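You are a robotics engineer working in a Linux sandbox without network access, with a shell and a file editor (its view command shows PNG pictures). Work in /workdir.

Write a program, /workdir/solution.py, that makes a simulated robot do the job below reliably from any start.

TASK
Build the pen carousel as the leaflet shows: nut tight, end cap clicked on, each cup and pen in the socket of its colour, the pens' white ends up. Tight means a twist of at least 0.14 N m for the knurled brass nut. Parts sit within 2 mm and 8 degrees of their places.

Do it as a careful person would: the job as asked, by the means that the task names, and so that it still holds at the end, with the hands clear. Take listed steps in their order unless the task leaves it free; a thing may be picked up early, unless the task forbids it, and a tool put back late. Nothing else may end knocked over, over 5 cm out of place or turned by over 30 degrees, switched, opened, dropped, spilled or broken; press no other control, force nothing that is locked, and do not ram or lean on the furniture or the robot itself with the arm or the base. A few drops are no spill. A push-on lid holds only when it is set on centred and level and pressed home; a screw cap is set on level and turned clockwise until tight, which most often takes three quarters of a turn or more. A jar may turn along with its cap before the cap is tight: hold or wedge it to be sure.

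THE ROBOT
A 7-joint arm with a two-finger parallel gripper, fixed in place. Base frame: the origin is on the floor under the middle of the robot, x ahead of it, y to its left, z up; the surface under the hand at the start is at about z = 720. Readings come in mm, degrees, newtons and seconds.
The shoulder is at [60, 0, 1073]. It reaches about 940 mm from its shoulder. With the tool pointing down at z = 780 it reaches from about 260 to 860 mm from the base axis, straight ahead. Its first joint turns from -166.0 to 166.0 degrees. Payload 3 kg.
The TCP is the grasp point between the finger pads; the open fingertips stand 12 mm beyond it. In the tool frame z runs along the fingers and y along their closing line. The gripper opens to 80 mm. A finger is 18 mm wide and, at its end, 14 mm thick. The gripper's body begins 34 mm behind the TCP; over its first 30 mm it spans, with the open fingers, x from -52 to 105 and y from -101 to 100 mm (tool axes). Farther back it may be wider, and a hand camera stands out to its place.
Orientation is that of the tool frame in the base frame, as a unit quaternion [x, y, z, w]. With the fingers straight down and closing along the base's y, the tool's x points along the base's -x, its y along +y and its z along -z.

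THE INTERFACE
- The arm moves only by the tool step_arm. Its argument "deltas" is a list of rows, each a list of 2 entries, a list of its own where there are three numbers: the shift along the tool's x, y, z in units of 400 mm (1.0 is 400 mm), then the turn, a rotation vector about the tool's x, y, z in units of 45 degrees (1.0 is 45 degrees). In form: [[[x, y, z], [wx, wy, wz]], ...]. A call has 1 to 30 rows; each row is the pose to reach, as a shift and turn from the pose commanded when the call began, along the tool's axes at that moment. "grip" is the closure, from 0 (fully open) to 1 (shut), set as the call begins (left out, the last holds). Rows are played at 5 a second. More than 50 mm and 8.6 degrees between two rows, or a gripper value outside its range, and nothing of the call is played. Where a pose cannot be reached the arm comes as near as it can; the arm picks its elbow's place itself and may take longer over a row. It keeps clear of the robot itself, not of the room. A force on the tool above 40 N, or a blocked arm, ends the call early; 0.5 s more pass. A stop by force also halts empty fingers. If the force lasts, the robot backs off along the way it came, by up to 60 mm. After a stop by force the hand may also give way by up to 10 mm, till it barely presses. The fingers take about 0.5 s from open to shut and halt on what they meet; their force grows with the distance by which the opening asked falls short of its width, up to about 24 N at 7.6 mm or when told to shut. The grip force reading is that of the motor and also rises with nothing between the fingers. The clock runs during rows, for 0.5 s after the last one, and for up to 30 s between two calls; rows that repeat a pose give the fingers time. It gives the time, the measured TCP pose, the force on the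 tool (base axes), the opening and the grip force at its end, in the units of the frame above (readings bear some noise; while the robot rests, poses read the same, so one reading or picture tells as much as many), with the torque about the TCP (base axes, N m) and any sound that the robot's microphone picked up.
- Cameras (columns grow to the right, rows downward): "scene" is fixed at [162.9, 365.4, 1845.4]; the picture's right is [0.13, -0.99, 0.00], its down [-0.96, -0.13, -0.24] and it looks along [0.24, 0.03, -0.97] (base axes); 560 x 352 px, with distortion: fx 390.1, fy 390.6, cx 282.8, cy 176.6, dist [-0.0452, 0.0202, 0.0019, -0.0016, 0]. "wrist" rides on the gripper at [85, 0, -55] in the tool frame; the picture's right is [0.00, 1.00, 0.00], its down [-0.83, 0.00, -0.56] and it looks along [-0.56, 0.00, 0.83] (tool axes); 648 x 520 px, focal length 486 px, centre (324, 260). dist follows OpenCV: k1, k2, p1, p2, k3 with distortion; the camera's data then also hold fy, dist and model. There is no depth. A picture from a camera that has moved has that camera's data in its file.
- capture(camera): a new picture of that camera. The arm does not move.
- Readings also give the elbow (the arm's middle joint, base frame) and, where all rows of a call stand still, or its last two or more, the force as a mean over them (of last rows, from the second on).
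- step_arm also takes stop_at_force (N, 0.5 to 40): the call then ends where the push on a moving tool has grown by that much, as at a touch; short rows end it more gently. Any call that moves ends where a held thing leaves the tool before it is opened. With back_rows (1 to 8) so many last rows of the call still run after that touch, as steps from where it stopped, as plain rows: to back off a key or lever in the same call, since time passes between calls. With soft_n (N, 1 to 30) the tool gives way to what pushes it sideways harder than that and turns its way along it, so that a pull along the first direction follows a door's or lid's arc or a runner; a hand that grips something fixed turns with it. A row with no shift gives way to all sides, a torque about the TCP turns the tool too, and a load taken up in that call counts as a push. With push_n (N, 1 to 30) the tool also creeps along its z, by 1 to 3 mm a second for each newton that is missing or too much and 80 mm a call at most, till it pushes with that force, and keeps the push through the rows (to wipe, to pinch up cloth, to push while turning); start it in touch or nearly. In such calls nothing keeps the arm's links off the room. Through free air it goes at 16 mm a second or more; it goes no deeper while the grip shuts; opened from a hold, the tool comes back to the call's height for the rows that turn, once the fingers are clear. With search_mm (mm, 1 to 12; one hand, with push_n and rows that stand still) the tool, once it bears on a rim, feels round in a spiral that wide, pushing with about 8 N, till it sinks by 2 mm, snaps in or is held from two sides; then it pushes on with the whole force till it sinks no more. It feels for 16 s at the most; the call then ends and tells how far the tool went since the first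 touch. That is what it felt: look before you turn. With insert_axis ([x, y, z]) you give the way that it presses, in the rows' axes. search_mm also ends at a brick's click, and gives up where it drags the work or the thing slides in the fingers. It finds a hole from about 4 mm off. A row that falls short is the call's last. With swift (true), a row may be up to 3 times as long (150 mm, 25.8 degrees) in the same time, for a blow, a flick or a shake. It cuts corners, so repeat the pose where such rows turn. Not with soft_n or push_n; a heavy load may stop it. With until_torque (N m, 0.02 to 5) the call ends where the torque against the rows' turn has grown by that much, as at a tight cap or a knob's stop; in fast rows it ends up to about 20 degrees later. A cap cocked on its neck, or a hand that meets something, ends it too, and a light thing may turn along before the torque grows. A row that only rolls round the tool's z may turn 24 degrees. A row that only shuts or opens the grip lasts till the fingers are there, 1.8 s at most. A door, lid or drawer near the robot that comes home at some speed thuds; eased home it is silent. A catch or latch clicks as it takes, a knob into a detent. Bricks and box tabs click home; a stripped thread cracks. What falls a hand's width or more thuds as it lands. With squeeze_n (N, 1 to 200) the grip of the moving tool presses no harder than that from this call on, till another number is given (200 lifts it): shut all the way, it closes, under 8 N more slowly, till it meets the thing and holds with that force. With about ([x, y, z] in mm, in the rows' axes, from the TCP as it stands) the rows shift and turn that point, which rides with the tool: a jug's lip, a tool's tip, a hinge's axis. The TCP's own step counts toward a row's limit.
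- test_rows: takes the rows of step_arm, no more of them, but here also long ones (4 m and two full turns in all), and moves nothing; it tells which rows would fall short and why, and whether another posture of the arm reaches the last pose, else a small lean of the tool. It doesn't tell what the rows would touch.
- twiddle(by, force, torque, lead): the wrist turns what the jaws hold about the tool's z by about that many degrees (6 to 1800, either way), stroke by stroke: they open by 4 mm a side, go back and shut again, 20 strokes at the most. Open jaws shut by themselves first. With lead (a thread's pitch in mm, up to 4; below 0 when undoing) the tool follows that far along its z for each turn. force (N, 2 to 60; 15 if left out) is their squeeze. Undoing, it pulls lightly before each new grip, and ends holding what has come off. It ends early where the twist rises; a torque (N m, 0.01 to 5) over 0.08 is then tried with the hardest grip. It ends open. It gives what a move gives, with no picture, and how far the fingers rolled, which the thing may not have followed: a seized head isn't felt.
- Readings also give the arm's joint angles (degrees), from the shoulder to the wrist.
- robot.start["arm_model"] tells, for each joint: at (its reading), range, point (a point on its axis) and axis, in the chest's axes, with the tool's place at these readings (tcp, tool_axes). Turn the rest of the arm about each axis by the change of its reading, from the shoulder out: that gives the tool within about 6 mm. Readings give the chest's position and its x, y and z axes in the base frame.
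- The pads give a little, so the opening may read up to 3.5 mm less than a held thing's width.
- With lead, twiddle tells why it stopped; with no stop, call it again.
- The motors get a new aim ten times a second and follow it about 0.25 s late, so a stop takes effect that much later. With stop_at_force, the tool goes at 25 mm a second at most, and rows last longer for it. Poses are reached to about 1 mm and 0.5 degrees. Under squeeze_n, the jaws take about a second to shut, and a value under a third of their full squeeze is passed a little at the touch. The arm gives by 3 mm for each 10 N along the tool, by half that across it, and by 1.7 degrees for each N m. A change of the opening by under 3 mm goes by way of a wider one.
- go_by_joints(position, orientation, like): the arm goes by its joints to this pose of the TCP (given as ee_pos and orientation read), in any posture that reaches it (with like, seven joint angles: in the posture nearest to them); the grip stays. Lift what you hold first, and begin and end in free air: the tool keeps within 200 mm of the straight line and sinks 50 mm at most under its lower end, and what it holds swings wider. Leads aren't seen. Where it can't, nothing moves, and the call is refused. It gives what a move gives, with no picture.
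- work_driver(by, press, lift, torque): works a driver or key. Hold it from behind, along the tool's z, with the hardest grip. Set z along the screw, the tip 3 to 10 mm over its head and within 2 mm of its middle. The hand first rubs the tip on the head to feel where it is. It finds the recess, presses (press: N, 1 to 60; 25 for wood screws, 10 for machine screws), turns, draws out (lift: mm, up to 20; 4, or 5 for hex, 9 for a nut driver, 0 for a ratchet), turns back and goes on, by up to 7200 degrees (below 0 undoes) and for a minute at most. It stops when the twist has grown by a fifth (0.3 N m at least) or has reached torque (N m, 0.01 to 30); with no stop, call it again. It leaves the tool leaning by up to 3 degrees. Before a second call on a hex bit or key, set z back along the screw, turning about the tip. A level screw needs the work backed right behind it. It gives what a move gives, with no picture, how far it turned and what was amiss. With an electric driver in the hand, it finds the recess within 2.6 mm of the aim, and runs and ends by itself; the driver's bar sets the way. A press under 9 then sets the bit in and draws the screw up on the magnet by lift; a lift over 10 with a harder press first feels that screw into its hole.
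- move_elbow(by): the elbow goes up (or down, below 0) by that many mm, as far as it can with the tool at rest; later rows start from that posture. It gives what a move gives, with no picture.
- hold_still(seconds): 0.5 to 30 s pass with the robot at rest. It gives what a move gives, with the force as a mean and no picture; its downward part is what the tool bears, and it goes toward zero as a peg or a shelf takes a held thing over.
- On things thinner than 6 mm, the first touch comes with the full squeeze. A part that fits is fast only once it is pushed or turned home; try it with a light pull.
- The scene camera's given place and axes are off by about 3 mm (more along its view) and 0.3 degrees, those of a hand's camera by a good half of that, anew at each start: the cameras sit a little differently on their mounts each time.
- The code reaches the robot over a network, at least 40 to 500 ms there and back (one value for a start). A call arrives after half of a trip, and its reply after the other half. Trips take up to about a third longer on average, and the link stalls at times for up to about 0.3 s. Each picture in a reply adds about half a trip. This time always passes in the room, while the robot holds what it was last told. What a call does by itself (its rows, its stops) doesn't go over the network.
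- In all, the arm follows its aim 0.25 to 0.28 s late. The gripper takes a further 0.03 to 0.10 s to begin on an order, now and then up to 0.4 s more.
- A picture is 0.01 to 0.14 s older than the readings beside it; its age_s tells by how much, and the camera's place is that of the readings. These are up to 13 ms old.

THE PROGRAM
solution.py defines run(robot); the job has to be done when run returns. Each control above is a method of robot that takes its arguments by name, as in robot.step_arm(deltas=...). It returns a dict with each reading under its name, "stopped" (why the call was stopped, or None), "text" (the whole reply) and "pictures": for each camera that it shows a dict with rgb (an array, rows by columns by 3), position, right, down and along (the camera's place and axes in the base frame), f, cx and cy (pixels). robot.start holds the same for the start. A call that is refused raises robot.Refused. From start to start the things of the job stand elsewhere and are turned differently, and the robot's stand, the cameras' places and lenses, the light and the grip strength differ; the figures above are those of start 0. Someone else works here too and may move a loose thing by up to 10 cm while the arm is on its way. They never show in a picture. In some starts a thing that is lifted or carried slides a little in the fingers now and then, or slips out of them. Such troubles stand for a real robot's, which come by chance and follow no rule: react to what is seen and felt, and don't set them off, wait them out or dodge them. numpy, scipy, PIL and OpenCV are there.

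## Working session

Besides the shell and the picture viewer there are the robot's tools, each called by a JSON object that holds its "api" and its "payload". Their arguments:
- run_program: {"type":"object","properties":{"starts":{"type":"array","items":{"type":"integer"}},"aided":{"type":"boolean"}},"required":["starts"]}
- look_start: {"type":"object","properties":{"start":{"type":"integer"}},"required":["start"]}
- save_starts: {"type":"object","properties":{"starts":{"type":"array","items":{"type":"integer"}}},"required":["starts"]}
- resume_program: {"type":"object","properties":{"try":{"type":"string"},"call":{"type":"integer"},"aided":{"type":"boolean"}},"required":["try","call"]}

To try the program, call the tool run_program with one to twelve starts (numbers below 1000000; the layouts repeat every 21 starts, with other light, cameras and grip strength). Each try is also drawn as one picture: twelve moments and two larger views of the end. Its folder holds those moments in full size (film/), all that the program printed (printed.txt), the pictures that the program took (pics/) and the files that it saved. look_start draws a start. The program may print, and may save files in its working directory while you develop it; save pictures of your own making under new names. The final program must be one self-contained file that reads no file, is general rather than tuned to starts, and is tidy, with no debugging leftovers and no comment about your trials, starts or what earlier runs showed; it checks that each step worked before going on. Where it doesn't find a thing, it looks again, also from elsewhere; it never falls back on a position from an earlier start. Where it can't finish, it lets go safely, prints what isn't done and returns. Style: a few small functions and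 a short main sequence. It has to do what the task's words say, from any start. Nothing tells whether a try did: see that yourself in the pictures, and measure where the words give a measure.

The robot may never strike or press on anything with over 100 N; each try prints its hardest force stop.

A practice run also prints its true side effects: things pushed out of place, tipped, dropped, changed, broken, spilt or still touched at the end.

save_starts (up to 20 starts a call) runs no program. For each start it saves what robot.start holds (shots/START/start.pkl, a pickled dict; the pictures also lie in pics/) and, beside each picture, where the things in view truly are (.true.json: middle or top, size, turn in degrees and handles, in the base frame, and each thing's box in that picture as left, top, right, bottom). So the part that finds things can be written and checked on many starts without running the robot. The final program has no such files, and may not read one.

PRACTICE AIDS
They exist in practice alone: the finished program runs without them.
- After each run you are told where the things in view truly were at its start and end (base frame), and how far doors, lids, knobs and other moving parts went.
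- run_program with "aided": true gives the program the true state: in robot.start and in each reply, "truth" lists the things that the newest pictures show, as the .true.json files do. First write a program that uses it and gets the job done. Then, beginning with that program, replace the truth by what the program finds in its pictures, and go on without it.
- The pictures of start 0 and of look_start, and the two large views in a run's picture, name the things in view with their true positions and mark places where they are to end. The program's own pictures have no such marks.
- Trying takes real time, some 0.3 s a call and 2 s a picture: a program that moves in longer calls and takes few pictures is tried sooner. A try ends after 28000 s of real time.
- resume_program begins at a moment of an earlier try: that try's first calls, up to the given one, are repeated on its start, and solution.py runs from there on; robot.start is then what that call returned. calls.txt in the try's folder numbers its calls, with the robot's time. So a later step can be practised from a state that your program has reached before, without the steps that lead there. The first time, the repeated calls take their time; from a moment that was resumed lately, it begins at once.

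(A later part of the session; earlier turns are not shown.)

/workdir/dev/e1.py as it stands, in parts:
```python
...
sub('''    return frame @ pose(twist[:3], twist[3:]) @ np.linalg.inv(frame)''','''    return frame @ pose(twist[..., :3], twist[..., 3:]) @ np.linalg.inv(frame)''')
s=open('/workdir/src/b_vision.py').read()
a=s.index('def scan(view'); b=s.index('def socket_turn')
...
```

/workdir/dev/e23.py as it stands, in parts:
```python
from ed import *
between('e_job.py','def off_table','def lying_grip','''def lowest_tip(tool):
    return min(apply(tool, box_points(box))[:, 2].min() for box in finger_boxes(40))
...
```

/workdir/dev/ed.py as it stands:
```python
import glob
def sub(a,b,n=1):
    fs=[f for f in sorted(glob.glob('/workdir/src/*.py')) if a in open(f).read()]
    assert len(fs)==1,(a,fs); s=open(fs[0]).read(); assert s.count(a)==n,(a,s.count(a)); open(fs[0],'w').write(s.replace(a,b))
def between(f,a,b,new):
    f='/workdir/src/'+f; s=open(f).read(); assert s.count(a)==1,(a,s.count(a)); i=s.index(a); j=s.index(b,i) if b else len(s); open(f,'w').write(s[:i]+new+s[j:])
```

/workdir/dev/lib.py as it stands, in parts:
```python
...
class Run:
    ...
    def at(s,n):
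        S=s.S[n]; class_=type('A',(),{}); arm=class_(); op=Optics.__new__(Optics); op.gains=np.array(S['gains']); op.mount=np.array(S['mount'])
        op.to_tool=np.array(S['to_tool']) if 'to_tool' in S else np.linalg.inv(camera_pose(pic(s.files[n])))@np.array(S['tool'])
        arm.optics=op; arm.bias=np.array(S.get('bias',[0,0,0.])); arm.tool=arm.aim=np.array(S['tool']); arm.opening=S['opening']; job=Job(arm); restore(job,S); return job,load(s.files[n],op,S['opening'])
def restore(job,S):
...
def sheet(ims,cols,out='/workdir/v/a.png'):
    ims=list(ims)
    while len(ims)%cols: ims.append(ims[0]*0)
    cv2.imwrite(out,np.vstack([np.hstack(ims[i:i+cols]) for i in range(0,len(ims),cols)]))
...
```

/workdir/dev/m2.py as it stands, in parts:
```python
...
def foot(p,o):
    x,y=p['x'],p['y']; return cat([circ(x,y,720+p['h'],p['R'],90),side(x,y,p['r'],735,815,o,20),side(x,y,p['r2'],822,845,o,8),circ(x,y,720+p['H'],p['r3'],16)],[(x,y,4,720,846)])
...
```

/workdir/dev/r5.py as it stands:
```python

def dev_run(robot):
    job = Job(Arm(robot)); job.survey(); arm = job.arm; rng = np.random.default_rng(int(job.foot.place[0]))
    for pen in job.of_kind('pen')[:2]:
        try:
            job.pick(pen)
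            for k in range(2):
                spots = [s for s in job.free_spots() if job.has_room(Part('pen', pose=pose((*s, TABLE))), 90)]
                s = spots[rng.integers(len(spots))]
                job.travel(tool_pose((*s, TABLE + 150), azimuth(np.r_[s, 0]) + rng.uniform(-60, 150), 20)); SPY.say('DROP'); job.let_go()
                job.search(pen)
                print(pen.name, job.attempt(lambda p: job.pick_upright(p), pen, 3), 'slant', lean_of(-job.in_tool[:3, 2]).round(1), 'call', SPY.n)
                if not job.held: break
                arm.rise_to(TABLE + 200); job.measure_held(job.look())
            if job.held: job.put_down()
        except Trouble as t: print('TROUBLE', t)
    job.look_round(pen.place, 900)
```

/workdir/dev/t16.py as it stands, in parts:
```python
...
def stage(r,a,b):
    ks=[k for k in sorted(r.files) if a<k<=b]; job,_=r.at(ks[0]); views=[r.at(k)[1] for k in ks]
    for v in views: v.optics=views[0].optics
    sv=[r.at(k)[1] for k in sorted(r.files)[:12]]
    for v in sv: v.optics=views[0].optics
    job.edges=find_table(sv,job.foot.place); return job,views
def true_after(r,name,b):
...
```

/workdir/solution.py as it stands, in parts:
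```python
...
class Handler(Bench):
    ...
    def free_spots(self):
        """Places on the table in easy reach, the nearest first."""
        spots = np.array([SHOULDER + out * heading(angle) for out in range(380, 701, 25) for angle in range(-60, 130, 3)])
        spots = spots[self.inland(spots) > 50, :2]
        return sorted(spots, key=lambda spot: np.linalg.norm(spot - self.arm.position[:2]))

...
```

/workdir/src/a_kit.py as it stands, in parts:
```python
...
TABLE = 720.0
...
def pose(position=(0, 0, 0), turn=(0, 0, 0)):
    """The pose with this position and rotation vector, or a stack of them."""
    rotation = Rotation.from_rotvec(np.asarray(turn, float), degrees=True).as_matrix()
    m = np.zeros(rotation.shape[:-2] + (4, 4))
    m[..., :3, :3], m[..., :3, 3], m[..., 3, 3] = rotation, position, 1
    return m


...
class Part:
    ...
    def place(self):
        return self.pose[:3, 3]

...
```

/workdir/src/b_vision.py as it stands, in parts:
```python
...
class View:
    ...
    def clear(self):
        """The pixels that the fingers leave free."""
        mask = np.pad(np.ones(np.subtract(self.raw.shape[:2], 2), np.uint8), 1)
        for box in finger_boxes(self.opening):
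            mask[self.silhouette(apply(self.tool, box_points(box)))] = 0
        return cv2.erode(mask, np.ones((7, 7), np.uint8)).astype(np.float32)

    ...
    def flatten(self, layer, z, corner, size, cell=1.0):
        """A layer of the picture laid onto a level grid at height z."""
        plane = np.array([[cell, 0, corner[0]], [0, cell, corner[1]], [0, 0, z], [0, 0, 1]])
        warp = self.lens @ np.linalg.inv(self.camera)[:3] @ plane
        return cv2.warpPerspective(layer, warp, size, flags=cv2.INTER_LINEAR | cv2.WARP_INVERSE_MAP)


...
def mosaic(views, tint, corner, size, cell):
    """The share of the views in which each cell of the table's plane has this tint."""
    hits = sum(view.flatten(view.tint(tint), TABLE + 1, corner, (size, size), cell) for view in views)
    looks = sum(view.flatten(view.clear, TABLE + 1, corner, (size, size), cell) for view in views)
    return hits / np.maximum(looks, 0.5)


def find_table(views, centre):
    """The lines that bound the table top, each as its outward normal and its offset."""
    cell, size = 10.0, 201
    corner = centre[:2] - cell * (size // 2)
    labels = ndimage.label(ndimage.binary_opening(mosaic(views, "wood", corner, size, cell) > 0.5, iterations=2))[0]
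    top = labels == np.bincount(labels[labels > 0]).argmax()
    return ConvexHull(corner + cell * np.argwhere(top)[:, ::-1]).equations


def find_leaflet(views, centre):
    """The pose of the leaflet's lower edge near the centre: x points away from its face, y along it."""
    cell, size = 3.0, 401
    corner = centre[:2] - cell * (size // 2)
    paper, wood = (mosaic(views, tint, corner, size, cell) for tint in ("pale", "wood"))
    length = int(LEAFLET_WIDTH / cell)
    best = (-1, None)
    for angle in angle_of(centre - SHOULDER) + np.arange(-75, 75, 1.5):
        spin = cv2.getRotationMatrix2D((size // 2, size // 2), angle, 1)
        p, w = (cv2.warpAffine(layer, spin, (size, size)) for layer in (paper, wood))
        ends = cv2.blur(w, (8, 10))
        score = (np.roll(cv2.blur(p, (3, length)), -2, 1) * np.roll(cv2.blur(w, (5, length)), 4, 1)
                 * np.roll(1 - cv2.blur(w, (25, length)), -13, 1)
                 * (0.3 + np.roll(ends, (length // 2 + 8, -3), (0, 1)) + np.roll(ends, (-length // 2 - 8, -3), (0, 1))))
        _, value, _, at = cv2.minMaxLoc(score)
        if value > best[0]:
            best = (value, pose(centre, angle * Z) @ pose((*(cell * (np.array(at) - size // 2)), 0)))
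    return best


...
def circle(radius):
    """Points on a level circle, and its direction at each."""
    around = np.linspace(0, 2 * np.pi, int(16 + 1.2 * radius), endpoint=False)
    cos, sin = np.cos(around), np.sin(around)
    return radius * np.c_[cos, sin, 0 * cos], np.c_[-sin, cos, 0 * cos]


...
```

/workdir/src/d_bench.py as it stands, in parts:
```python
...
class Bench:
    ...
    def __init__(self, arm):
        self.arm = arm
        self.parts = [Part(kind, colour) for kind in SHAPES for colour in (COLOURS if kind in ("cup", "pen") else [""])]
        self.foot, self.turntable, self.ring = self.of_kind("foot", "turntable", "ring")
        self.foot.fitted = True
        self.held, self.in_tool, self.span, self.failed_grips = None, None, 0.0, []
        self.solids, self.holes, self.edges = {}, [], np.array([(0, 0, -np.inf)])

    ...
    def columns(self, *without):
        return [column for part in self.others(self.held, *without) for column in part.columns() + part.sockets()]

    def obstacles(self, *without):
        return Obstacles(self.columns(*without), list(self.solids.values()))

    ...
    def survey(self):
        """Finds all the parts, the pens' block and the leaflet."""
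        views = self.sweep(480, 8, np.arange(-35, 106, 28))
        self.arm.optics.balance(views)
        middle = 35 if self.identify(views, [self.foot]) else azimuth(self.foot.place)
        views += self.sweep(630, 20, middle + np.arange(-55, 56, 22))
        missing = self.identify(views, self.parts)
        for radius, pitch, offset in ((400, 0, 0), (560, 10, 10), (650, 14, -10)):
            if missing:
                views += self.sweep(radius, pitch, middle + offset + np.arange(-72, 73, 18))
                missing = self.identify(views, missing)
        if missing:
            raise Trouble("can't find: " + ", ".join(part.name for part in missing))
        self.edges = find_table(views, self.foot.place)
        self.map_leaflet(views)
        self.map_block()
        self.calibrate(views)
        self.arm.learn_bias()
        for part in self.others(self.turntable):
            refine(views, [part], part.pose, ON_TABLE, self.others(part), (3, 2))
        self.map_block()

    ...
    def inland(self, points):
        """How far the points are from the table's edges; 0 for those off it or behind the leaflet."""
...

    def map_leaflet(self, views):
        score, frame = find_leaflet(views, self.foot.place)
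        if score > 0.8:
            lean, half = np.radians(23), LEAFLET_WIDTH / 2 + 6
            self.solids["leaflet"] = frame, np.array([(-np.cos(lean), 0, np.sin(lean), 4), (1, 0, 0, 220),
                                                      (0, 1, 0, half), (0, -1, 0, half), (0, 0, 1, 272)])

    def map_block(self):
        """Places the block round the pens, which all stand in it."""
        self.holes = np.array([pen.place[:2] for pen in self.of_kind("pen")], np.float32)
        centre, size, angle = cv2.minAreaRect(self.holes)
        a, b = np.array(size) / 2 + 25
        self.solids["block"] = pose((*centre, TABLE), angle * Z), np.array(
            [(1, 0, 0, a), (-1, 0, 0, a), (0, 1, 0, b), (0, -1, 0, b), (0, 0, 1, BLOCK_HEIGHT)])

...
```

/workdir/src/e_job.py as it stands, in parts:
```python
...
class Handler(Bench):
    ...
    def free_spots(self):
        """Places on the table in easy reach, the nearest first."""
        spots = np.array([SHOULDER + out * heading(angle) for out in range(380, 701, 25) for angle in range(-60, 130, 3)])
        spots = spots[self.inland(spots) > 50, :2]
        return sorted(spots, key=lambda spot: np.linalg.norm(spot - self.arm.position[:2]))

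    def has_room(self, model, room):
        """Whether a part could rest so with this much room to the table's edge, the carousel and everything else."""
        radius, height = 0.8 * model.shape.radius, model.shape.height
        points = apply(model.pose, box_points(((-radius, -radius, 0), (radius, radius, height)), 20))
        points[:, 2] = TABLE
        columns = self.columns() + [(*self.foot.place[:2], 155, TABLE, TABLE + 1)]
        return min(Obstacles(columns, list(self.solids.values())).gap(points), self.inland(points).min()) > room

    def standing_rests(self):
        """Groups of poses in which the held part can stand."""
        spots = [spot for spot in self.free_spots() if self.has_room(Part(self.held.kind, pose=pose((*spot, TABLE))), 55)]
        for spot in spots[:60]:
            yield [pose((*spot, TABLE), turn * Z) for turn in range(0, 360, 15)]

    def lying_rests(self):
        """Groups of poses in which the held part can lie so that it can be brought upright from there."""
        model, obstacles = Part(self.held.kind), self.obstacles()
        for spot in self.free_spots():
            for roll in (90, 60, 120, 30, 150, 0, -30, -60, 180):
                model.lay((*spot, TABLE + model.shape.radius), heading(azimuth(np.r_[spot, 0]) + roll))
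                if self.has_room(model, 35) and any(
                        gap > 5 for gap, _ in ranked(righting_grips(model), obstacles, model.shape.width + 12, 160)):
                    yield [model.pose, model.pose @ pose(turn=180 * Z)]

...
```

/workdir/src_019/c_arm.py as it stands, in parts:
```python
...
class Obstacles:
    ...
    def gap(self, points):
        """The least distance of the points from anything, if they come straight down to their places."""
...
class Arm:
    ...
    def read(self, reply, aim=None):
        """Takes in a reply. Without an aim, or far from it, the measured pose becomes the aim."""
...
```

{"api": "run_program", "payload": {"starts": [15,17,18,19], "aided": true}}

```text
start 15: the program ran to its end; ended at 116 s after 53 calls; force stops 0; side effects: wc pen red is still touched; picture: runs/020_start15/film.png
truly, at the start (base frame, mm): carousel foot middle [512.0, 559.0, 784.0], turned -51.0 degrees; sealed bearing middle [184.0, 499.0, 725.0], turned 177.0 degrees; carousel turntable middle [362.0, 713.0, 754.0], turned -30.0 degrees; wooden sleeve middle [625.0, 515.0, 743.0], turned -49.0 degrees; pen ring middle [484.0, 295.0, 728.0], turned -31.0 degrees; nylon collar middle [380.0, 395.0, 724.0], turned 177.0 degrees; red clip cup middle [732.0, 235.0, 741.0], turned -11.0 degrees; red felt pen middle [631.0, 345.0, 795.0], turned -72.0 degrees; orange clip cup middle [205.0, 629.0, 741.0], turned -24.0 degrees; orange felt pen middle [568.0, 375.0, 795.0], turned -72.0 degrees; yellow clip cup middle [149.0, 749.0, 741.0], turned -138.0 degrees; yellow felt pen middle [583.0, 329.0, 795.0], turned -72.0 degrees; green clip cup middle [636.0, 168.0, 741.0], turned 117.0 degrees; green felt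 pen middle [678.0, 360.0, 795.0], turned -72.0 degrees; blue clip cup middle [281.0, 562.0, 741.0], turned -52.0 degrees; blue felt pen middle [616.0, 390.0, 795.0], turned -72.0 degrees
truly, at the end (base frame, mm): carousel foot middle [512.0, 559.0, 784.0], turned -51.0 degrees; sealed bearing middle [184.0, 499.0, 725.0], turned 177.0 degrees; carousel turntable middle [362.0, 713.0, 754.0], turned -30.0 degrees; wooden sleeve middle [625.0, 515.0, 743.0], turned -49.0 degrees; nylon collar middle [380.0, 395.0, 724.0], turned 177.0 degrees; red clip cup middle [732.0, 235.0, 741.0], turned -11.0 degrees; red felt pen middle [630.0, 345.0, 796.0], turned -72.0 degrees; orange clip cup middle [205.0, 629.0, 741.0], turned -24.0 degrees; orange felt pen middle [568.0, 375.0, 795.0], turned -72.0 degrees; yellow clip cup middle [149.0, 749.0, 741.0], turned -138.0 degrees; yellow felt pen middle [583.0, 329.0, 795.0], turned -72.0 degrees; green clip cup middle [636.0, 168.0, 741.0], turned 117.0 degrees; green felt pen middle [678.0, 360.0, 795.0], turned -72.0 degrees; blue clip cup middle [281.0, 562.0, 741.0], turned -52.0 degrees; blue felt pen middle [616.0, 390.0, 795.0], turned -72.0 degrees; purple clip cup middle [88.0, 680.0, 741.0], turned 113.0 degrees
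Traceback (most recent call last):
  File "solution.py", line 1913, in run
    try: (globals().get('dev_run') or _run)(SPY)
         ~~~~~~~~~~~~~~~~~~~~~~~~~~~~~~~~~~^^^^^
  File "solution.py", line 1925, in dev_run
    s = spots[rng.integers(len(spots))]
              ~~~~~~~~~~~~^^^^^^^^^^^^
  File "numpy/random/_generator.pyx", line 677, in numpy.random._generator.Generator.integers
  File "numpy/random/_bounded_integers.pyx", line 1334, in numpy.random._bounded_integers._rand_int64
ValueError: high <= 0

calls 53 clock 116.3 cpu 95

start 17: the program ran to its end; ended at 131 s after 52 calls; force stops 0; side effects: wc pen red is still touched; picture: runs/020_start17/film.png
truly, at the start (base frame, mm): carousel foot middle [430.0, 564.0, 784.0], turned -45.0 degrees; sealed bearing middle [279.0, 511.0, 725.0], turned -41.0 degrees; carousel turntable middle [326.0, 764.0, 754.0], turned -43.0 degrees; wooden sleeve middle [333.0, 444.0, 743.0], turned 138.0 degrees; pen ring middle [405.0, 382.0, 728.0], turned 168.0 degrees; nylon collar middle [522.0, 490.0, 724.0], turned 143.0 degrees; red clip cup middle [716.0, 275.0, 741.0], turned 89.0 degrees; red felt pen middle [615.0, 430.0, 795.0], turned -47.0 degrees; orange clip cup middle [168.0, 605.0, 741.0], turned 116.0 degrees; orange felt pen middle [546.0, 432.0, 795.0], turned -47.0 degrees; yellow clip cup middle [157.0, 807.0, 741.0], turned -84.0 degrees; yellow felt pen middle [579.0, 396.0, 795.0], turned -47.0 degrees; green clip cup middle [765.0, 410.0, 741.0], turned 36.0 degrees; green felt pen middle [652.0, 464.0, 795.0], turned -47.0 degrees; blue clip cup middle [204.0, 535.0, 741.0], turned -15.0 degrees; blue felt pen middle [583.0, 466.0, 795.0], turned -47.0 degrees
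truly, at the end (base frame, mm): carousel foot middle [430.0, 564.0, 784.0], turned -45.0 degrees; sealed bearing middle [279.0, 511.0, 725.0], turned -41.0 degrees; carousel turntable middle [326.0, 764.0, 754.0], turned -43.0 degrees; wooden sleeve middle [333.0, 444.0, 743.0], turned 138.0 degrees; pen ring middle [405.0, 382.0, 728.0], turned 168.0 degrees; nylon collar middle [522.0, 490.0, 724.0], turned 143.0 degrees; red clip cup middle [716.0, 275.0, 741.0], turned 89.0 degrees; red felt pen middle [615.0, 430.0, 795.0], turned -47.0 degrees; orange clip cup middle [168.0, 605.0, 741.0], turned 116.0 degrees; orange felt pen middle [546.0, 432.0, 795.0], turned -47.0 degrees; yellow clip cup middle [157.0, 807.0, 741.0], turned -84.0 degrees; yellow felt pen middle [579.0, 396.0, 795.0], turned -47.0 degrees; green clip cup middle [765.0, 410.0, 741.0], turned 36.0 degrees; green felt pen middle [652.0, 464.0, 795.0], turned -47.0 degrees; blue clip cup middle [204.0, 535.0, 741.0], turned -15.0 degrees; blue felt pen middle [583.0, 466.0, 795.0], turned -47.0 degrees
Traceback (most recent call last):
  File "solution.py", line 1913, in run
    try: (globals().get('dev_run') or _run)(SPY)
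         ~~~~~~~~~~~~~~~~~~~~~~~~~~~~~~~~~~^^^^^
  File "solution.py", line 1925, in dev_run
    s = spots[rng.integers(len(spots))]
              ~~~~~~~~~~~~^^^^^^^^^^^^
  File "numpy/random/_generator.pyx", line 677, in numpy.random._generator.Generator.integers
  File "numpy/random/_bounded_integers.pyx", line 1334, in numpy.random._bounded_integers._rand_int64
ValueError: high <= 0

calls 52 clock 130.6 cpu 97

start 18: the program ran to its end; ended at 126 s after 52 calls; force stops 0; side effects: wc pen red is still touched; picture: runs/020_start18/film.png
truly, at the start (base frame, mm): carousel foot middle [592.0, 399.0, 784.0], turned -114.0 degrees; sealed bearing middle [272.0, 419.0, 725.0], turned 166.0 degrees; carousel turntable middle [406.0, 568.0, 754.0], turned 128.0 degrees; wooden sleeve middle [485.0, 325.0, 743.0], turned -130.0 degrees; pen ring middle [529.0, 244.0, 728.0], turned -51.0 degrees; nylon collar middle [625.0, 77.0, 724.0], turned 9.0 degrees; red clip cup middle [574.0, 159.0, 741.0], turned -53.0 degrees; red felt pen middle [759.0, 229.0, 795.0], turned -15.0 degrees; orange clip cup middle [285.0, 742.0, 741.0], turned -153.0 degrees; orange felt pen middle [700.0, 193.0, 795.0], turned -15.0 degrees; yellow clip cup middle [225.0, 646.0, 741.0], turned -33.0 degrees; yellow felt pen middle [746.0, 181.0, 795.0], turned -15.0 degrees; green clip cup middle [785.0, 45.0, 741.0], turned 114.0 degrees; green felt pen middle [773.0, 277.0, 795.0], turned -15.0 degrees; blue clip cup middle [401.0, 362.0, 741.0], turned -46.0 degrees; blue felt pen middle [713.0, 242.0, 795.0], turned -15.0 degrees
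truly, at the end (base frame, mm): carousel foot middle [592.0, 399.0, 784.0], turned -114.0 degrees; sealed bearing middle [272.0, 419.0, 725.0], turned 166.0 degrees; carousel turntable middle [406.0, 568.0, 754.0], turned 128.0 degrees; wooden sleeve middle [485.0, 325.0, 743.0], turned -130.0 degrees; pen ring middle [529.0, 244.0, 728.0], turned -51.0 degrees; nylon collar middle [625.0, 77.0, 724.0], turned 9.0 degrees; red felt pen middle [759.0, 229.0, 796.0], turned -15.0 degrees; orange clip cup middle [285.0, 742.0, 741.0], turned -153.0 degrees; orange felt pen middle [700.0, 193.0, 795.0], turned -15.0 degrees; yellow clip cup middle [225.0, 646.0, 741.0], turned -33.0 degrees; yellow felt pen middle [746.0, 181.0, 795.0], turned -15.0 degrees; green clip cup middle [785.0, 45.0, 741.0], turned 114.0 degrees; green felt pen middle [773.0, 277.0, 795.0], turned -15.0 degrees; blue clip cup middle [401.0, 362.0, 741.0], turned -46.0 degrees; blue felt pen middle [713.0, 242.0, 795.0], turned -15.0 degrees; purple clip cup middle [210.0, 535.0, 741.0], turned -62.0 degrees
Traceback (most recent call last):
  File "solution.py", line 1913, in run
    try: (globals().get('dev_run') or _run)(SPY)
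         ~~~~~~~~~~~~~~~~~~~~~~~~~~~~~~~~~~^^^^^
  File "solution.py", line 1925, in dev_run
    s = spots[rng.integers(len(spots))]
              ~~~~~~~~~~~~^^^^^^^^^^^^
  File "numpy/random/_generator.pyx", line 677, in numpy.random._generator.Generator.integers
  File "numpy/random/_bounded_integers.pyx", line 1334, in numpy.random._bounded_integers._rand_int64
ValueError: high <= 0

calls 52 clock 125.8 cpu 98

start 19: the program ran to its end; ended at 138 s after 52 calls; force stops 0; side effects: wc pen red is still touched; picture: runs/020_start19/film.png
truly, at the start (base frame, mm): carousel foot middle [505.0, 428.0, 784.0], turned -42.0 degrees; sealed bearing middle [284.0, 275.0, 725.0], turned 168.0 degrees; carousel turntable middle [335.0, 556.0, 754.0], turned -33.0 degrees; wooden sleeve middle [632.0, 388.0, 743.0], turned 72.0 degrees; pen ring middle [474.0, 189.0, 728.0], turned -171.0 degrees; nylon collar middle [689.0, 426.0, 724.0], turned 112.0 degrees; red clip cup middle [538.0, 74.0, 741.0], turned 158.0 degrees; red felt pen middle [660.0, 253.0, 795.0], turned -50.0 degrees; orange clip cup middle [132.0, 494.0, 741.0], turned 118.0 degrees; orange felt pen middle [591.0, 258.0, 795.0], turned -50.0 degrees; yellow clip cup middle [143.0, 666.0, 741.0], turned -151.0 degrees; yellow felt pen middle [622.0, 221.0, 795.0], turned -50.0 degrees; green clip cup middle [603.0, 127.0, 741.0], turned 151.0 degrees; green felt pen middle [699.0, 285.0, 795.0], turned -50.0 degrees; blue clip cup middle [387.0, 364.0, 741.0], turned -118.0 degrees; blue felt pen middle [629.0, 290.0, 795.0], turned -50.0 degrees
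truly, at the end (base frame, mm): carousel foot middle [505.0, 428.0, 784.0], turned -42.0 degrees; carousel turntable middle [335.0, 556.0, 754.0], turned -33.0 degrees; wooden sleeve middle [632.0, 388.0, 743.0], turned 72.0 degrees; pen ring middle [474.0, 189.0, 728.0], turned -171.0 degrees; red clip cup middle [538.0, 74.0, 741.0], turned 158.0 degrees; red felt pen middle [661.0, 253.0, 796.0], turned -50.0 degrees; orange clip cup middle [132.0, 494.0, 741.0], turned 118.0 degrees; orange felt pen middle [591.0, 258.0, 795.0], turned -50.0 degrees; yellow clip cup middle [143.0, 666.0, 741.0], turned -151.0 degrees; yellow felt pen middle [622.0, 221.0, 795.0], turned -50.0 degrees; green clip cup middle [603.0, 127.0, 741.0], turned 151.0 degrees; green felt pen middle [699.0, 285.0, 795.0], turned -50.0 degrees; blue clip cup middle [387.0, 364.0, 741.0], turned -118.0 degrees; blue felt pen middle [629.0, 290.0, 795.0], turned -50.0 degrees; purple clip cup middle [200.0, 735.0, 741.0], turned -145.0 degrees; purple felt pen middle [668.0, 322.0, 795.0], turned -50.0 degrees
Traceback (most recent call last):
  File "solution.py", line 1913, in run
    try: (globals().get('dev_run') or _run)(SPY)
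         ~~~~~~~~~~~~~~~~~~~~~~~~~~~~~~~~~~^^^^^
  File "solution.py", line 1925, in dev_run
    s = spots[rng.integers(len(spots))]
              ~~~~~~~~~~~~^^^^^^^^^^^^
  File "numpy/random/_generator.pyx", line 677, in numpy.random._generator.Generator.integers
  File "numpy/random/_bounded_integers.pyx", line 1334, in numpy.random._bounded_integers._rand_int64
ValueError: high <= 0

calls 52 clock 137.4 cpu 97
```

```bash
cd /workdir/dev; cat > t25.py <<'E'
from lib import *
ims=[]
for name in ('020_start15','020_start17','020_start18','020_start19','019_start11','019_start13'):
    r=Run(name); ks=sorted(r.files); job,_=r.at(ks[17]); views=[r.at(k)[1] for k in ks[:12]]
    for v in views: v.optics=job.arm.optics
    cell,size=3.0,433; corner=np.array([-200,-400.])
    rgb=sum(v.flatten(v.image*v.clear[...,None],TABLE,corner,(size,size),cell) for v in views); n=sum(v.flatten(v.clear,TABLE,corner,(size,size),cell) for v in views)
    im=(rgb/np.maximum(n,.5)[...,None]*1.5).clip(0,255).astype(np.uint8)[...,::-1].copy(); w=mosaic(views,'wood',corner,size,cell)
    job.edges=find_table(views,job.foot.place); job.held=None
    cs,_=cv2.findContours((w<0.5).astype(np.uint8),cv2.RETR_LIST,cv2.CHAIN_APPROX_NONE); cv2.drawContours(im,cs,-1,(0,255,255),1)
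    for s in job.free_spots():
        if job.has_room(Part('cup',pose=pose((*s,TABLE))),55): cv2.circle(im,tuple(((s-corner)/cell).astype(int)),1,(0,255,0),-1)
    ims.append(im)
sheet(ims,3)
E
OMP_NUM_THREADS=1 python t25.py
```

```text
Traceback (most recent call last):
  File "/workdir/dev/t25.py", line 11, in <module>
    for s in job.free_spots():
             ~~~~~~~~~~~~~~^^
  File "<string>", line 1544, in free_spots
  File "<string>", line 1544, in <lambda>
AttributeError: 'A' object has no attribute 'position'
```

View /workdir/v/a.png

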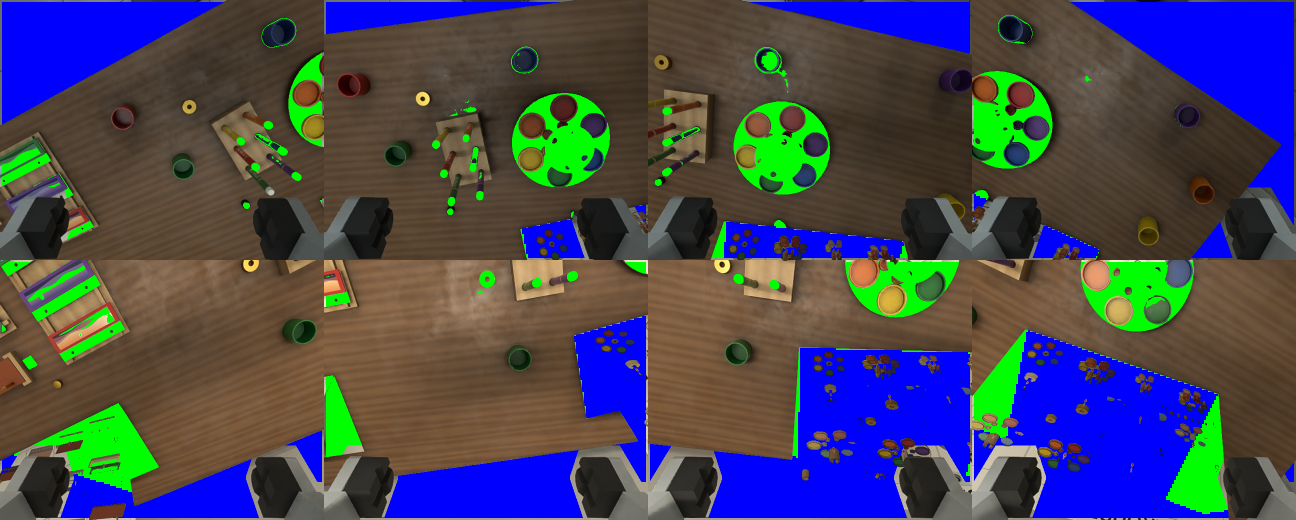

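```bash
cd /workdir/dev; sed -i "s/arm.opening=S\['opening'\]; job/arm.position=arm.tool[:3,3]; arm.opening=S['opening']; job/" lib.py; OMP_NUM_THREADS=1 python t25.py
```

```text
(no output)
```

View /workdir/v/a.png

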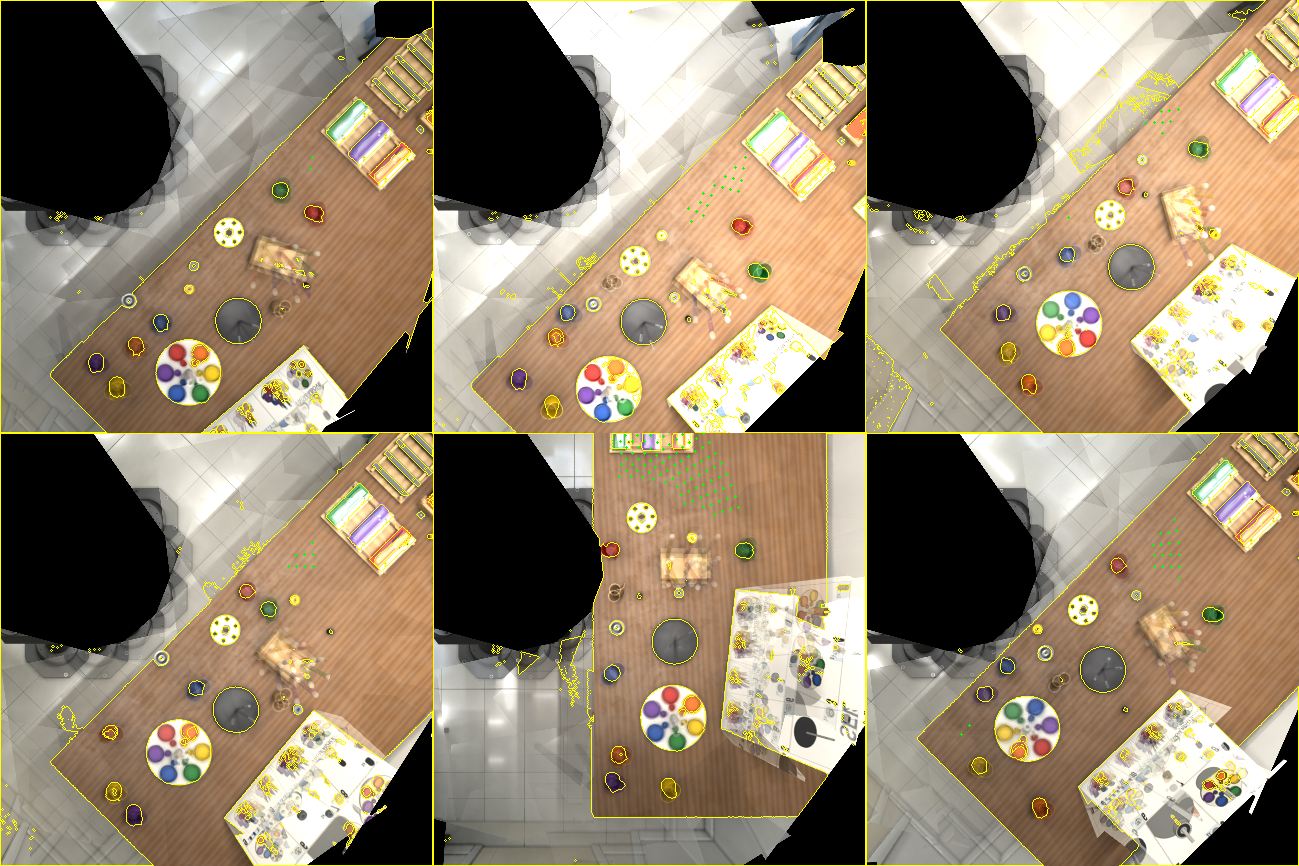

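```bash
cd /workdir/dev; cat > e24.py <<'E'
from ed import *
between('b_vision.py','def find_table','def find_leaflet','''def find_table(views, centre):
    """The lines that bound the table top, each as its outward normal and its offset, and the places that aren't bare."""
    cell, size = 10.0, 201
    corner, wood = centre[:2] - cell * (size // 2), mosaic(views, "wood", centre[:2] - cell * (size // 2), size, cell)
    labels = ndimage.label(ndimage.binary_opening(wood > 0.8, iterations=2))[0]
    top = labels == np.bincount(labels[labels > 0]).argmax()
    bare, covered = (corner + cell * np.argwhere(cells)[:, ::-1] for cells in (top, wood < 0.5))
    return ConvexHull(bare).equations, covered


''')
sub('''    corner, wood = centre[:2] - cell * (size // 2), mosaic(views, "wood", centre[:2] - cell * (size // 2), size, cell)
''','''    corner = centre[:2] - cell * (size // 2)
    wood = mosaic(views, "wood", corner, size, cell)
''')
sub('''        self.edges = find_table(views, self.foot.place)
        self.map_leaflet(views)
        self.map_block()
''','''        self.map_leaflet(views)
        self.map_block()
        self.map_table(views)
''')
sub('''    def map_leaflet(self''','''    def map_table(self, views):
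        """Finds the table's edges, and the places taken up by things that aren't part of the job."""
        self.edges, covered = find_table(views, self.foot.place)
        known = self.obstacles()
        self.clutter = [(x, y, 5, TABLE, TABLE + 1) for x, y in covered[self.inland(covered) > 15]
                        if known.gap(np.array([(x, y, TABLE)])) > 30]

    def map_leaflet(self''')
sub('''        self.solids, self.holes, self.edges = {}, [], np.array([(0, 0, -np.inf)])''','''        self.solids, self.holes, self.clutter, self.edges = {}, [], [], np.array([(0, 0, -np.inf)])''')
sub('''        columns = self.columns() + [(*self.foot.place[:2], 155''','''        columns = self.columns() + self.clutter + [(*self.foot.place[:2], 155''')
between('e_job.py','    def standing_rests','    def lying_rests','''    def standing_rests(self):
        """Groups of poses in which the held part can stand, those with plenty of room first."""
        for room in (55, 25):
            spots = (spot for spot in self.free_spots() if self.has_room(Part(self.held.kind, pose=pose((*spot, TABLE))), room))
            for spot in itertools.islice(spots, 40):
                yield [pose((*spot, TABLE), turn * Z) for turn in range(0, 360, 15)]

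''')
E
python e24.py; sed -i 's/job.edges=find_table(sv,job.foot.place)/job.edges=find_table(sv,job.foot.place)[0]/' t16.py
python - <<'E'
s=open('t25.py').read()
s=s.replace("job.edges=find_table(views,job.foot.place); job.held=None","job.held=None; job.map_table(views)")
s=s.replace("cs,_=cv2.findContours((w<0.5).astype(np.uint8),cv2.RETR_LIST,cv2.CHAIN_APPROX_NONE); cv2.drawContours(im,cs,-1,(0,255,255),1)","g=corner+cell*np.mgrid[:size,:size].T.reshape(-1,2); cs,_=cv2.findContours((job.inland(g)>0).reshape(size,size).astype(np.uint8),cv2.RETR_LIST,cv2.CHAIN_APPROX_NONE); cv2.drawContours(im,cs,-1,(255,0,0),1)\n    for c in job.clutter: cv2.circle(im,tuple(((c[:2]-corner)/cell).astype(int)),1,(0,0,255),-1)")
s=s.replace("    ims.append(im)","        elif job.has_room(Part('cup',pose=pose((*s,TABLE))),25): cv2.circle(im,tuple(((s-corner)/cell).astype(int)),1,(255,255,0),-1)\n    ims.append(im)")
open('t25.py','w').write(s)
E
OMP_NUM_THREADS=1 python t25.py; grep -c '> set_aside' ../runs/01[6-9]*/log.txt | tr '\n' ' '
```

```text
../runs/016_start1/log.txt:1 ../runs/016_start3/log.txt:1 ../runs/016_start6/log.txt:1 ../runs/016_start9/log.txt:0 ../runs/017_start2/log.txt:1 ../runs/017_start5/log.txt:0 ../runs/017_start7/log.txt:0 ../runs/017_start8/log.txt:0 ../runs/018_start10/log.txt:1 ../runs/018_start11/log.txt:0 ../runs/018_start12/log.txt:1 ../runs/018_start13/log.txt:0 ../runs/019_start11/log.txt:0 ../runs/019_start13/log.txt:0 ../runs/019_start14/log.txt:0 ../runs/019_start16/log.txt:1 
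```

View /workdir/v/a.png

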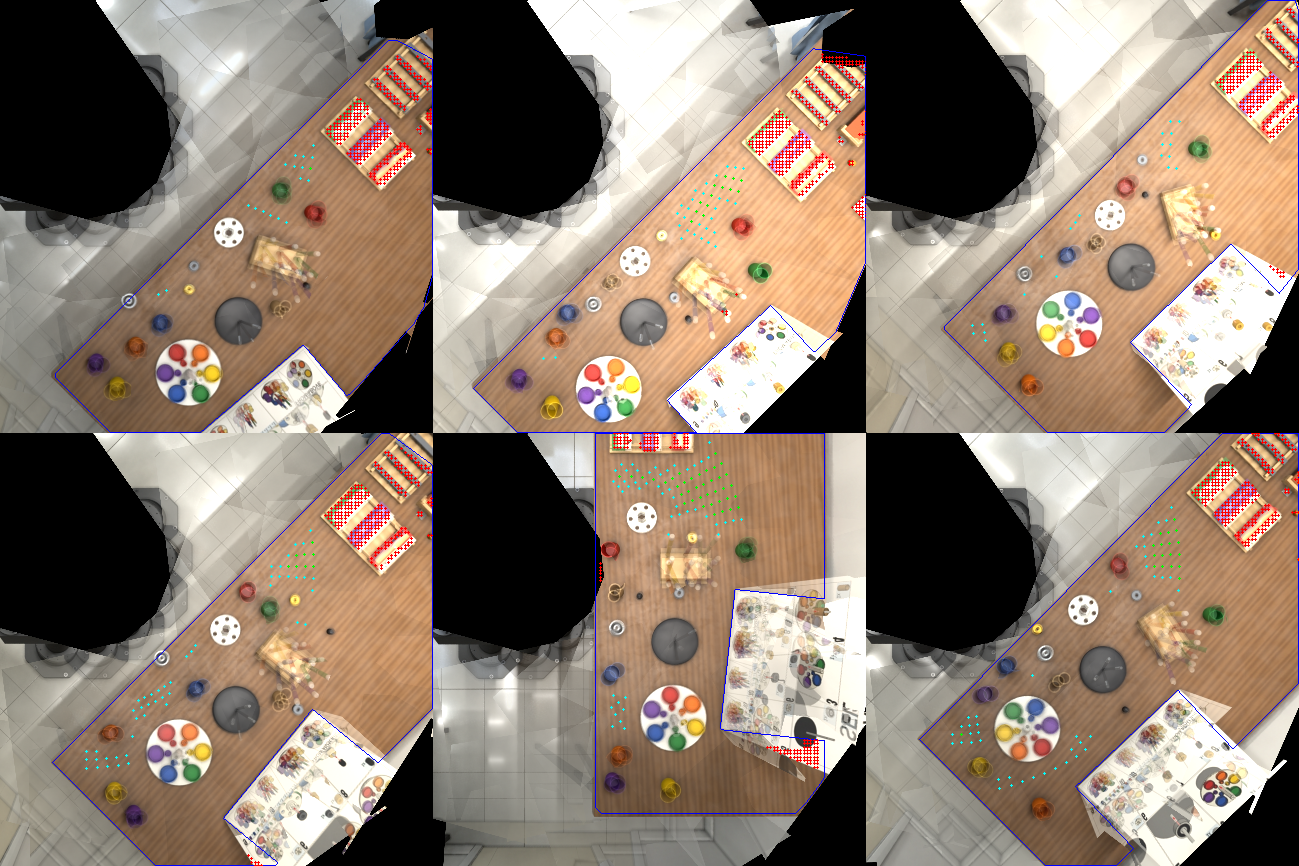

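```bash
cd /workdir/dev; cat > e25.py <<'E'
from ed import *
sub('return ConvexHull(bare).equations, covered','return ConvexHull(bare).equations - (0, 0, 15), covered')
sub('covered[self.inland(covered) > 15]','covered[self.inland(covered) > 30]')
sub('spots[self.inland(spots) > 50, :2]','spots[self.inland(spots) > 65, :2]')
E
python e25.py; python - <<'E'
s=open('r5.py').read()
s=s.replace("""[s for s in job.free_spots() if job.has_room(Part('pen', pose=pose((*s, TABLE))), 90)]""","""next(q for q in ([s for s in job.free_spots() if job.has_room(Part('pen', pose=pose((*s, TABLE))), room)] for room in (80, 65, 50, 30)) if q)""")
open('r5.py','w').write(s)
E
cd ..; cat src/[a-y]_*.py src/z_dev.py dev/r5.py > solution.py; python -c "import ast;ast.parse(open('solution.py').read())"
```

```text
(no output)
```

{"api": "run_program", "payload": {"starts": [11,13,17,19], "aided": true}}

```text
start 11: the program ran to its end; ended at 733 s after 333 calls; force stops 0; side effects: none; picture: runs/021_start11/film.png
truly, at the start (base frame, mm): carousel foot middle [523.0, 223.0, 784.0], turned -29.0 degrees; sealed bearing middle [350.0, 182.0, 725.0], turned -96.0 degrees; carousel turntable middle [518.0, 451.0, 754.0], turned -8.0 degrees; wooden sleeve middle [354.0, 75.0, 743.0], turned -69.0 degrees; pen ring middle [425.0, -147.0, 728.0], turned -96.0 degrees; nylon collar middle [535.0, 79.0, 724.0], turned 31.0 degrees; red clip cup middle [338.0, -53.0, 741.0], turned 122.0 degrees; red felt pen middle [550.0, -24.0, 795.0], turned -90.0 degrees; orange clip cup middle [355.0, 557.0, 741.0], turned 139.0 degrees; orange felt pen middle [500.0, 24.0, 795.0], turned -90.0 degrees; yellow clip cup middle [504.0, 654.0, 741.0], turned 38.0 degrees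; yellow felt pen middle [500.0, -24.0, 795.0], turned -90.0 degrees; green clip cup middle [726.0, -50.0, 741.0], turned -41.0 degrees; green felt pen middle [600.0, -24.0, 795.0], turned -90.0 degrees; blue clip cup middle [335.0, 317.0, 741.0], turned -50.0 degrees; blue felt pen middle [550.0, 24.0, 795.0], turned -90.0 degrees
truly, at the end (base frame, mm): carousel foot middle [523.0, 223.0, 784.0], turned -29.0 degrees; sealed bearing middle [350.0, 182.0, 725.0], turned -96.0 degrees; carousel turntable middle [518.0, 451.0, 754.0], turned -8.0 degrees; wooden sleeve middle [354.0, 75.0, 743.0], turned -69.0 degrees; pen ring middle [425.0, -147.0, 728.0], turned -96.0 degrees; nylon collar middle [535.0, 79.0, 724.0], turned 31.0 degrees; red clip cup middle [338.0, -53.0, 741.0], turned 122.0 degrees; red felt pen middle [665.0, -311.0, 726.0], turned 63.0 degrees; orange clip cup middle [355.0, 557.0, 741.0], turned 139.0 degrees; orange felt pen middle [750.0, -182.0, 726.0], turned -93.0 degrees; yellow clip cup middle [504.0, 654.0, 741.0], turned 38.0 degrees; yellow felt pen middle [500.0, -24.0, 795.0], turned -90.0 degrees; green clip cup middle [726.0, -50.0, 741.0], turned -41.0 degrees; green felt pen middle [600.0, -24.0, 795.0], turned -90.0 degrees; blue clip cup middle [335.0, 317.0, 741.0], turned -50.0 degrees; blue felt pen middle [550.0, 24.0, 795.0], turned -90.0 degrees
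red pen: it isn't where it was
red pen: row 1 steps farther than a row can; nothing moved
red pen: no free spot to put it down
red pen: no free spot to put it down
red pen False slant 89.5 call 247
orange pen: no free spot to put it down
orange pen: no free spot to put it down
orange pen: no free spot to put it down
orange pen: no free spot to put it down
orange pen False slant 89.6 call 319
calls 332 clock 732.7 cpu 271

start 13: the program ran to its end; ended at 718 s after 421 calls; force stops 0; side effects: none; picture: runs/021_start13/film.png
truly, at the start (base frame, mm): carousel foot middle [508.0, 308.0, 784.0], turned -58.0 degrees; sealed bearing middle [335.0, 259.0, 725.0], turned -43.0 degrees; carousel turntable middle [281.0, 485.0, 754.0], turned 141.0 degrees; wooden sleeve middle [372.0, 341.0, 743.0], turned -45.0 degrees; pen ring middle [450.0, 130.0, 728.0], turned -73.0 degrees; nylon collar middle [609.0, 86.0, 724.0], turned 133.0 degrees; red clip cup middle [553.0, -5.0, 741.0], turned 173.0 degrees; red felt pen middle [704.0, 185.0, 795.0], turned -34.0 degrees; orange clip cup middle [318.0, 714.0, 741.0], turned -123.0 degrees; orange felt pen middle [636.0, 170.0, 795.0], turned -34.0 degrees; yellow clip cup middle [139.0, 592.0, 741.0], turned 47.0 degrees; yellow felt pen middle [676.0, 143.0, 795.0], turned -34.0 degrees; green clip cup middle [829.0, 143.0, 741.0], turned -148.0 degrees; green felt pen middle [732.0, 226.0, 795.0], turned -34.0 degrees; blue clip cup middle [222.0, 299.0, 741.0], turned 87.0 degrees; blue felt pen middle [664.0, 212.0, 795.0], turned -34.0 degrees
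truly, at the end (base frame, mm): carousel foot middle [508.0, 308.0, 784.0], turned -58.0 degrees; sealed bearing middle [335.0, 259.0, 725.0], turned -43.0 degrees; carousel turntable middle [281.0, 485.0, 754.0], turned 141.0 degrees; wooden sleeve middle [372.0, 341.0, 743.0], turned -45.0 degrees; pen ring middle [450.0, 130.0, 728.0], turned -73.0 degrees; nylon collar middle [609.0, 86.0, 724.0], turned 133.0 degrees; red clip cup middle [553.0, -5.0, 741.0], turned 173.0 degrees; red felt pen middle [711.0, -31.0, 788.0], turned -40.0 degrees; orange clip cup middle [318.0, 714.0, 741.0], turned -123.0 degrees; orange felt pen middle [681.0, -99.0, 787.0], turned 39.0 degrees; yellow clip cup middle [139.0, 592.0, 741.0], turned 47.0 degrees; yellow felt pen middle [676.0, 143.0, 795.0], turned -34.0 degrees; green clip cup middle [829.0, 143.0, 741.0], turned -148.0 degrees; green felt pen middle [732.0, 226.0, 795.0], turned -34.0 degrees; blue clip cup middle [222.0, 299.0, 741.0], turned 87.0 degrees; blue felt pen middle [664.0, 212.0, 795.0], turned -34.0 degrees
red pen True slant 0.1 call 131
red pen True slant 0.0 call 212
orange pen True slant 0.1 call 315
orange pen True slant 0.2 call 399
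calls 421 clock 718.2 cpu 205

start 17: the program ran to its end; ended at 888 s after 462 calls; force stops 0; side effects: none; picture: runs/021_start17/film.png
truly, at the start (base frame, mm): carousel foot middle [430.0, 564.0, 784.0], turned -45.0 degrees; sealed bearing middle [279.0, 511.0, 725.0], turned -41.0 degrees; carousel turntable middle [326.0, 764.0, 754.0], turned -43.0 degrees; wooden sleeve middle [333.0, 444.0, 743.0], turned 138.0 degrees; pen ring middle [405.0, 382.0, 728.0], turned 168.0 degrees; nylon collar middle [522.0, 490.0, 724.0], turned 143.0 degrees; red clip cup middle [716.0, 275.0, 741.0], turned 89.0 degrees; red felt pen middle [615.0, 430.0, 795.0], turned -47.0 degrees; orange clip cup middle [168.0, 605.0, 741.0], turned 116.0 degrees; orange felt pen middle [546.0, 432.0, 795.0], turned -47.0 degrees; yellow clip cup middle [157.0, 807.0, 741.0], turned -84.0 degrees; yellow felt pen middle [579.0, 396.0, 795.0], turned -47.0 degrees; green clip cup middle [765.0, 410.0, 741.0], turned 36.0 degrees; green felt pen middle [652.0, 464.0, 795.0], turned -47.0 degrees; blue clip cup middle [204.0, 535.0, 741.0], turned -15.0 degrees; blue felt pen middle [583.0, 466.0, 795.0], turned -47.0 degrees
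truly, at the end (base frame, mm): carousel foot middle [430.0, 564.0, 784.0], turned -45.0 degrees; sealed bearing middle [279.0, 511.0, 725.0], turned -41.0 degrees; carousel turntable middle [326.0, 764.0, 754.0], turned -43.0 degrees; wooden sleeve middle [333.0, 444.0, 743.0], turned 138.0 degrees; pen ring middle [405.0, 382.0, 728.0], turned 168.0 degrees; nylon collar middle [522.0, 490.0, 724.0], turned 143.0 degrees; red felt pen middle [659.0, 195.0, 787.0], turned 122.0 degrees; orange clip cup middle [168.0, 605.0, 741.0], turned 116.0 degrees; orange felt pen middle [566.0, 226.0, 787.0], turned 75.0 degrees; yellow clip cup middle [157.0, 807.0, 741.0], turned -84.0 degrees; yellow felt pen middle [579.0, 396.0, 795.0], turned -47.0 degrees; green clip cup middle [765.0, 410.0, 741.0], turned 36.0 degrees; green felt pen middle [652.0, 464.0, 795.0], turned -47.0 degrees; blue clip cup middle [204.0, 535.0, 741.0], turned -15.0 degrees; blue felt pen middle [583.0, 466.0, 795.0], turned -47.0 degrees; purple clip cup middle [58.0, 727.0, 741.0], turned 17.0 degrees
red pen: it isn't where it was
red pen True slant 0.1 call 202
red pen True slant 0.3 call 281
orange pen True slant 0.0 call 360
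orange pen True slant 0.0 call 440
calls 462 clock 887.8 cpu 213

start 19: the program ran to its end; ended at 1412 s after 706 calls; force stops 0; side effects: none; picture: runs/021_start19/film.png
truly, at the start (base frame, mm): carousel foot middle [505.0, 428.0, 784.0], turned -42.0 degrees; sealed bearing middle [284.0, 275.0, 725.0], turned 168.0 degrees; carousel turntable middle [335.0, 556.0, 754.0], turned -33.0 degrees; wooden sleeve middle [632.0, 388.0, 743.0], turned 72.0 degrees; pen ring middle [474.0, 189.0, 728.0], turned -171.0 degrees; nylon collar middle [689.0, 426.0, 724.0], turned 112.0 degrees; red clip cup middle [538.0, 74.0, 741.0], turned 158.0 degrees; red felt pen middle [660.0, 253.0, 795.0], turned -50.0 degrees; orange clip cup middle [132.0, 494.0, 741.0], turned 118.0 degrees; orange felt pen middle [591.0, 258.0, 795.0], turned -50.0 degrees; yellow clip cup middle [143.0, 666.0, 741.0], turned -151.0 degrees; yellow felt pen middle [622.0, 221.0, 795.0], turned -50.0 degrees; green clip cup middle [603.0, 127.0, 741.0], turned 151.0 degrees; green felt pen middle [699.0, 285.0, 795.0], turned -50.0 degrees; blue clip cup middle [387.0, 364.0, 741.0], turned -118.0 degrees; blue felt pen middle [629.0, 290.0, 795.0], turned -50.0 degrees
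truly, at the end (base frame, mm): carousel foot middle [505.0, 428.0, 784.0], turned -42.0 degrees; sealed bearing middle [284.0, 275.0, 725.0], turned 168.0 degrees; carousel turntable middle [335.0, 556.0, 754.0], turned -33.0 degrees; wooden sleeve middle [632.0, 388.0, 743.0], turned 72.0 degrees; pen ring middle [474.0, 189.0, 728.0], turned -171.0 degrees; nylon collar middle [689.0, 426.0, 724.0], turned 112.0 degrees; red clip cup middle [538.0, 74.0, 741.0], turned 158.0 degrees; red felt pen middle [689.0, -2.0, 787.0], turned -174.0 degrees; orange clip cup middle [132.0, 494.0, 741.0], turned 118.0 degrees; orange felt pen middle [712.0, -68.0, 726.0], turned 84.0 degrees; yellow clip cup middle [143.0, 666.0, 741.0], turned -151.0 degrees; yellow felt pen middle [622.0, 221.0, 795.0], turned -50.0 degrees; green clip cup middle [603.0, 127.0, 741.0], turned 151.0 degrees; green felt pen middle [699.0, 285.0, 795.0], turned -50.0 degrees; blue clip cup middle [387.0, 364.0, 741.0], turned -118.0 degrees; blue felt pen middle [629.0, 290.0, 795.0], turned -50.0 degrees
red pen: it isn't between the fingers
red pen: can't get it upright
red pen True slant 0.2 call 298
red pen True slant 0.1 call 379
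orange pen: row 1 steps farther than a row can; nothing moved
orange pen: can't get it upright
orange pen: can't get it upright
orange pen False slant 89.0 call 692
calls 705 clock 1411.2 cpu 270
```

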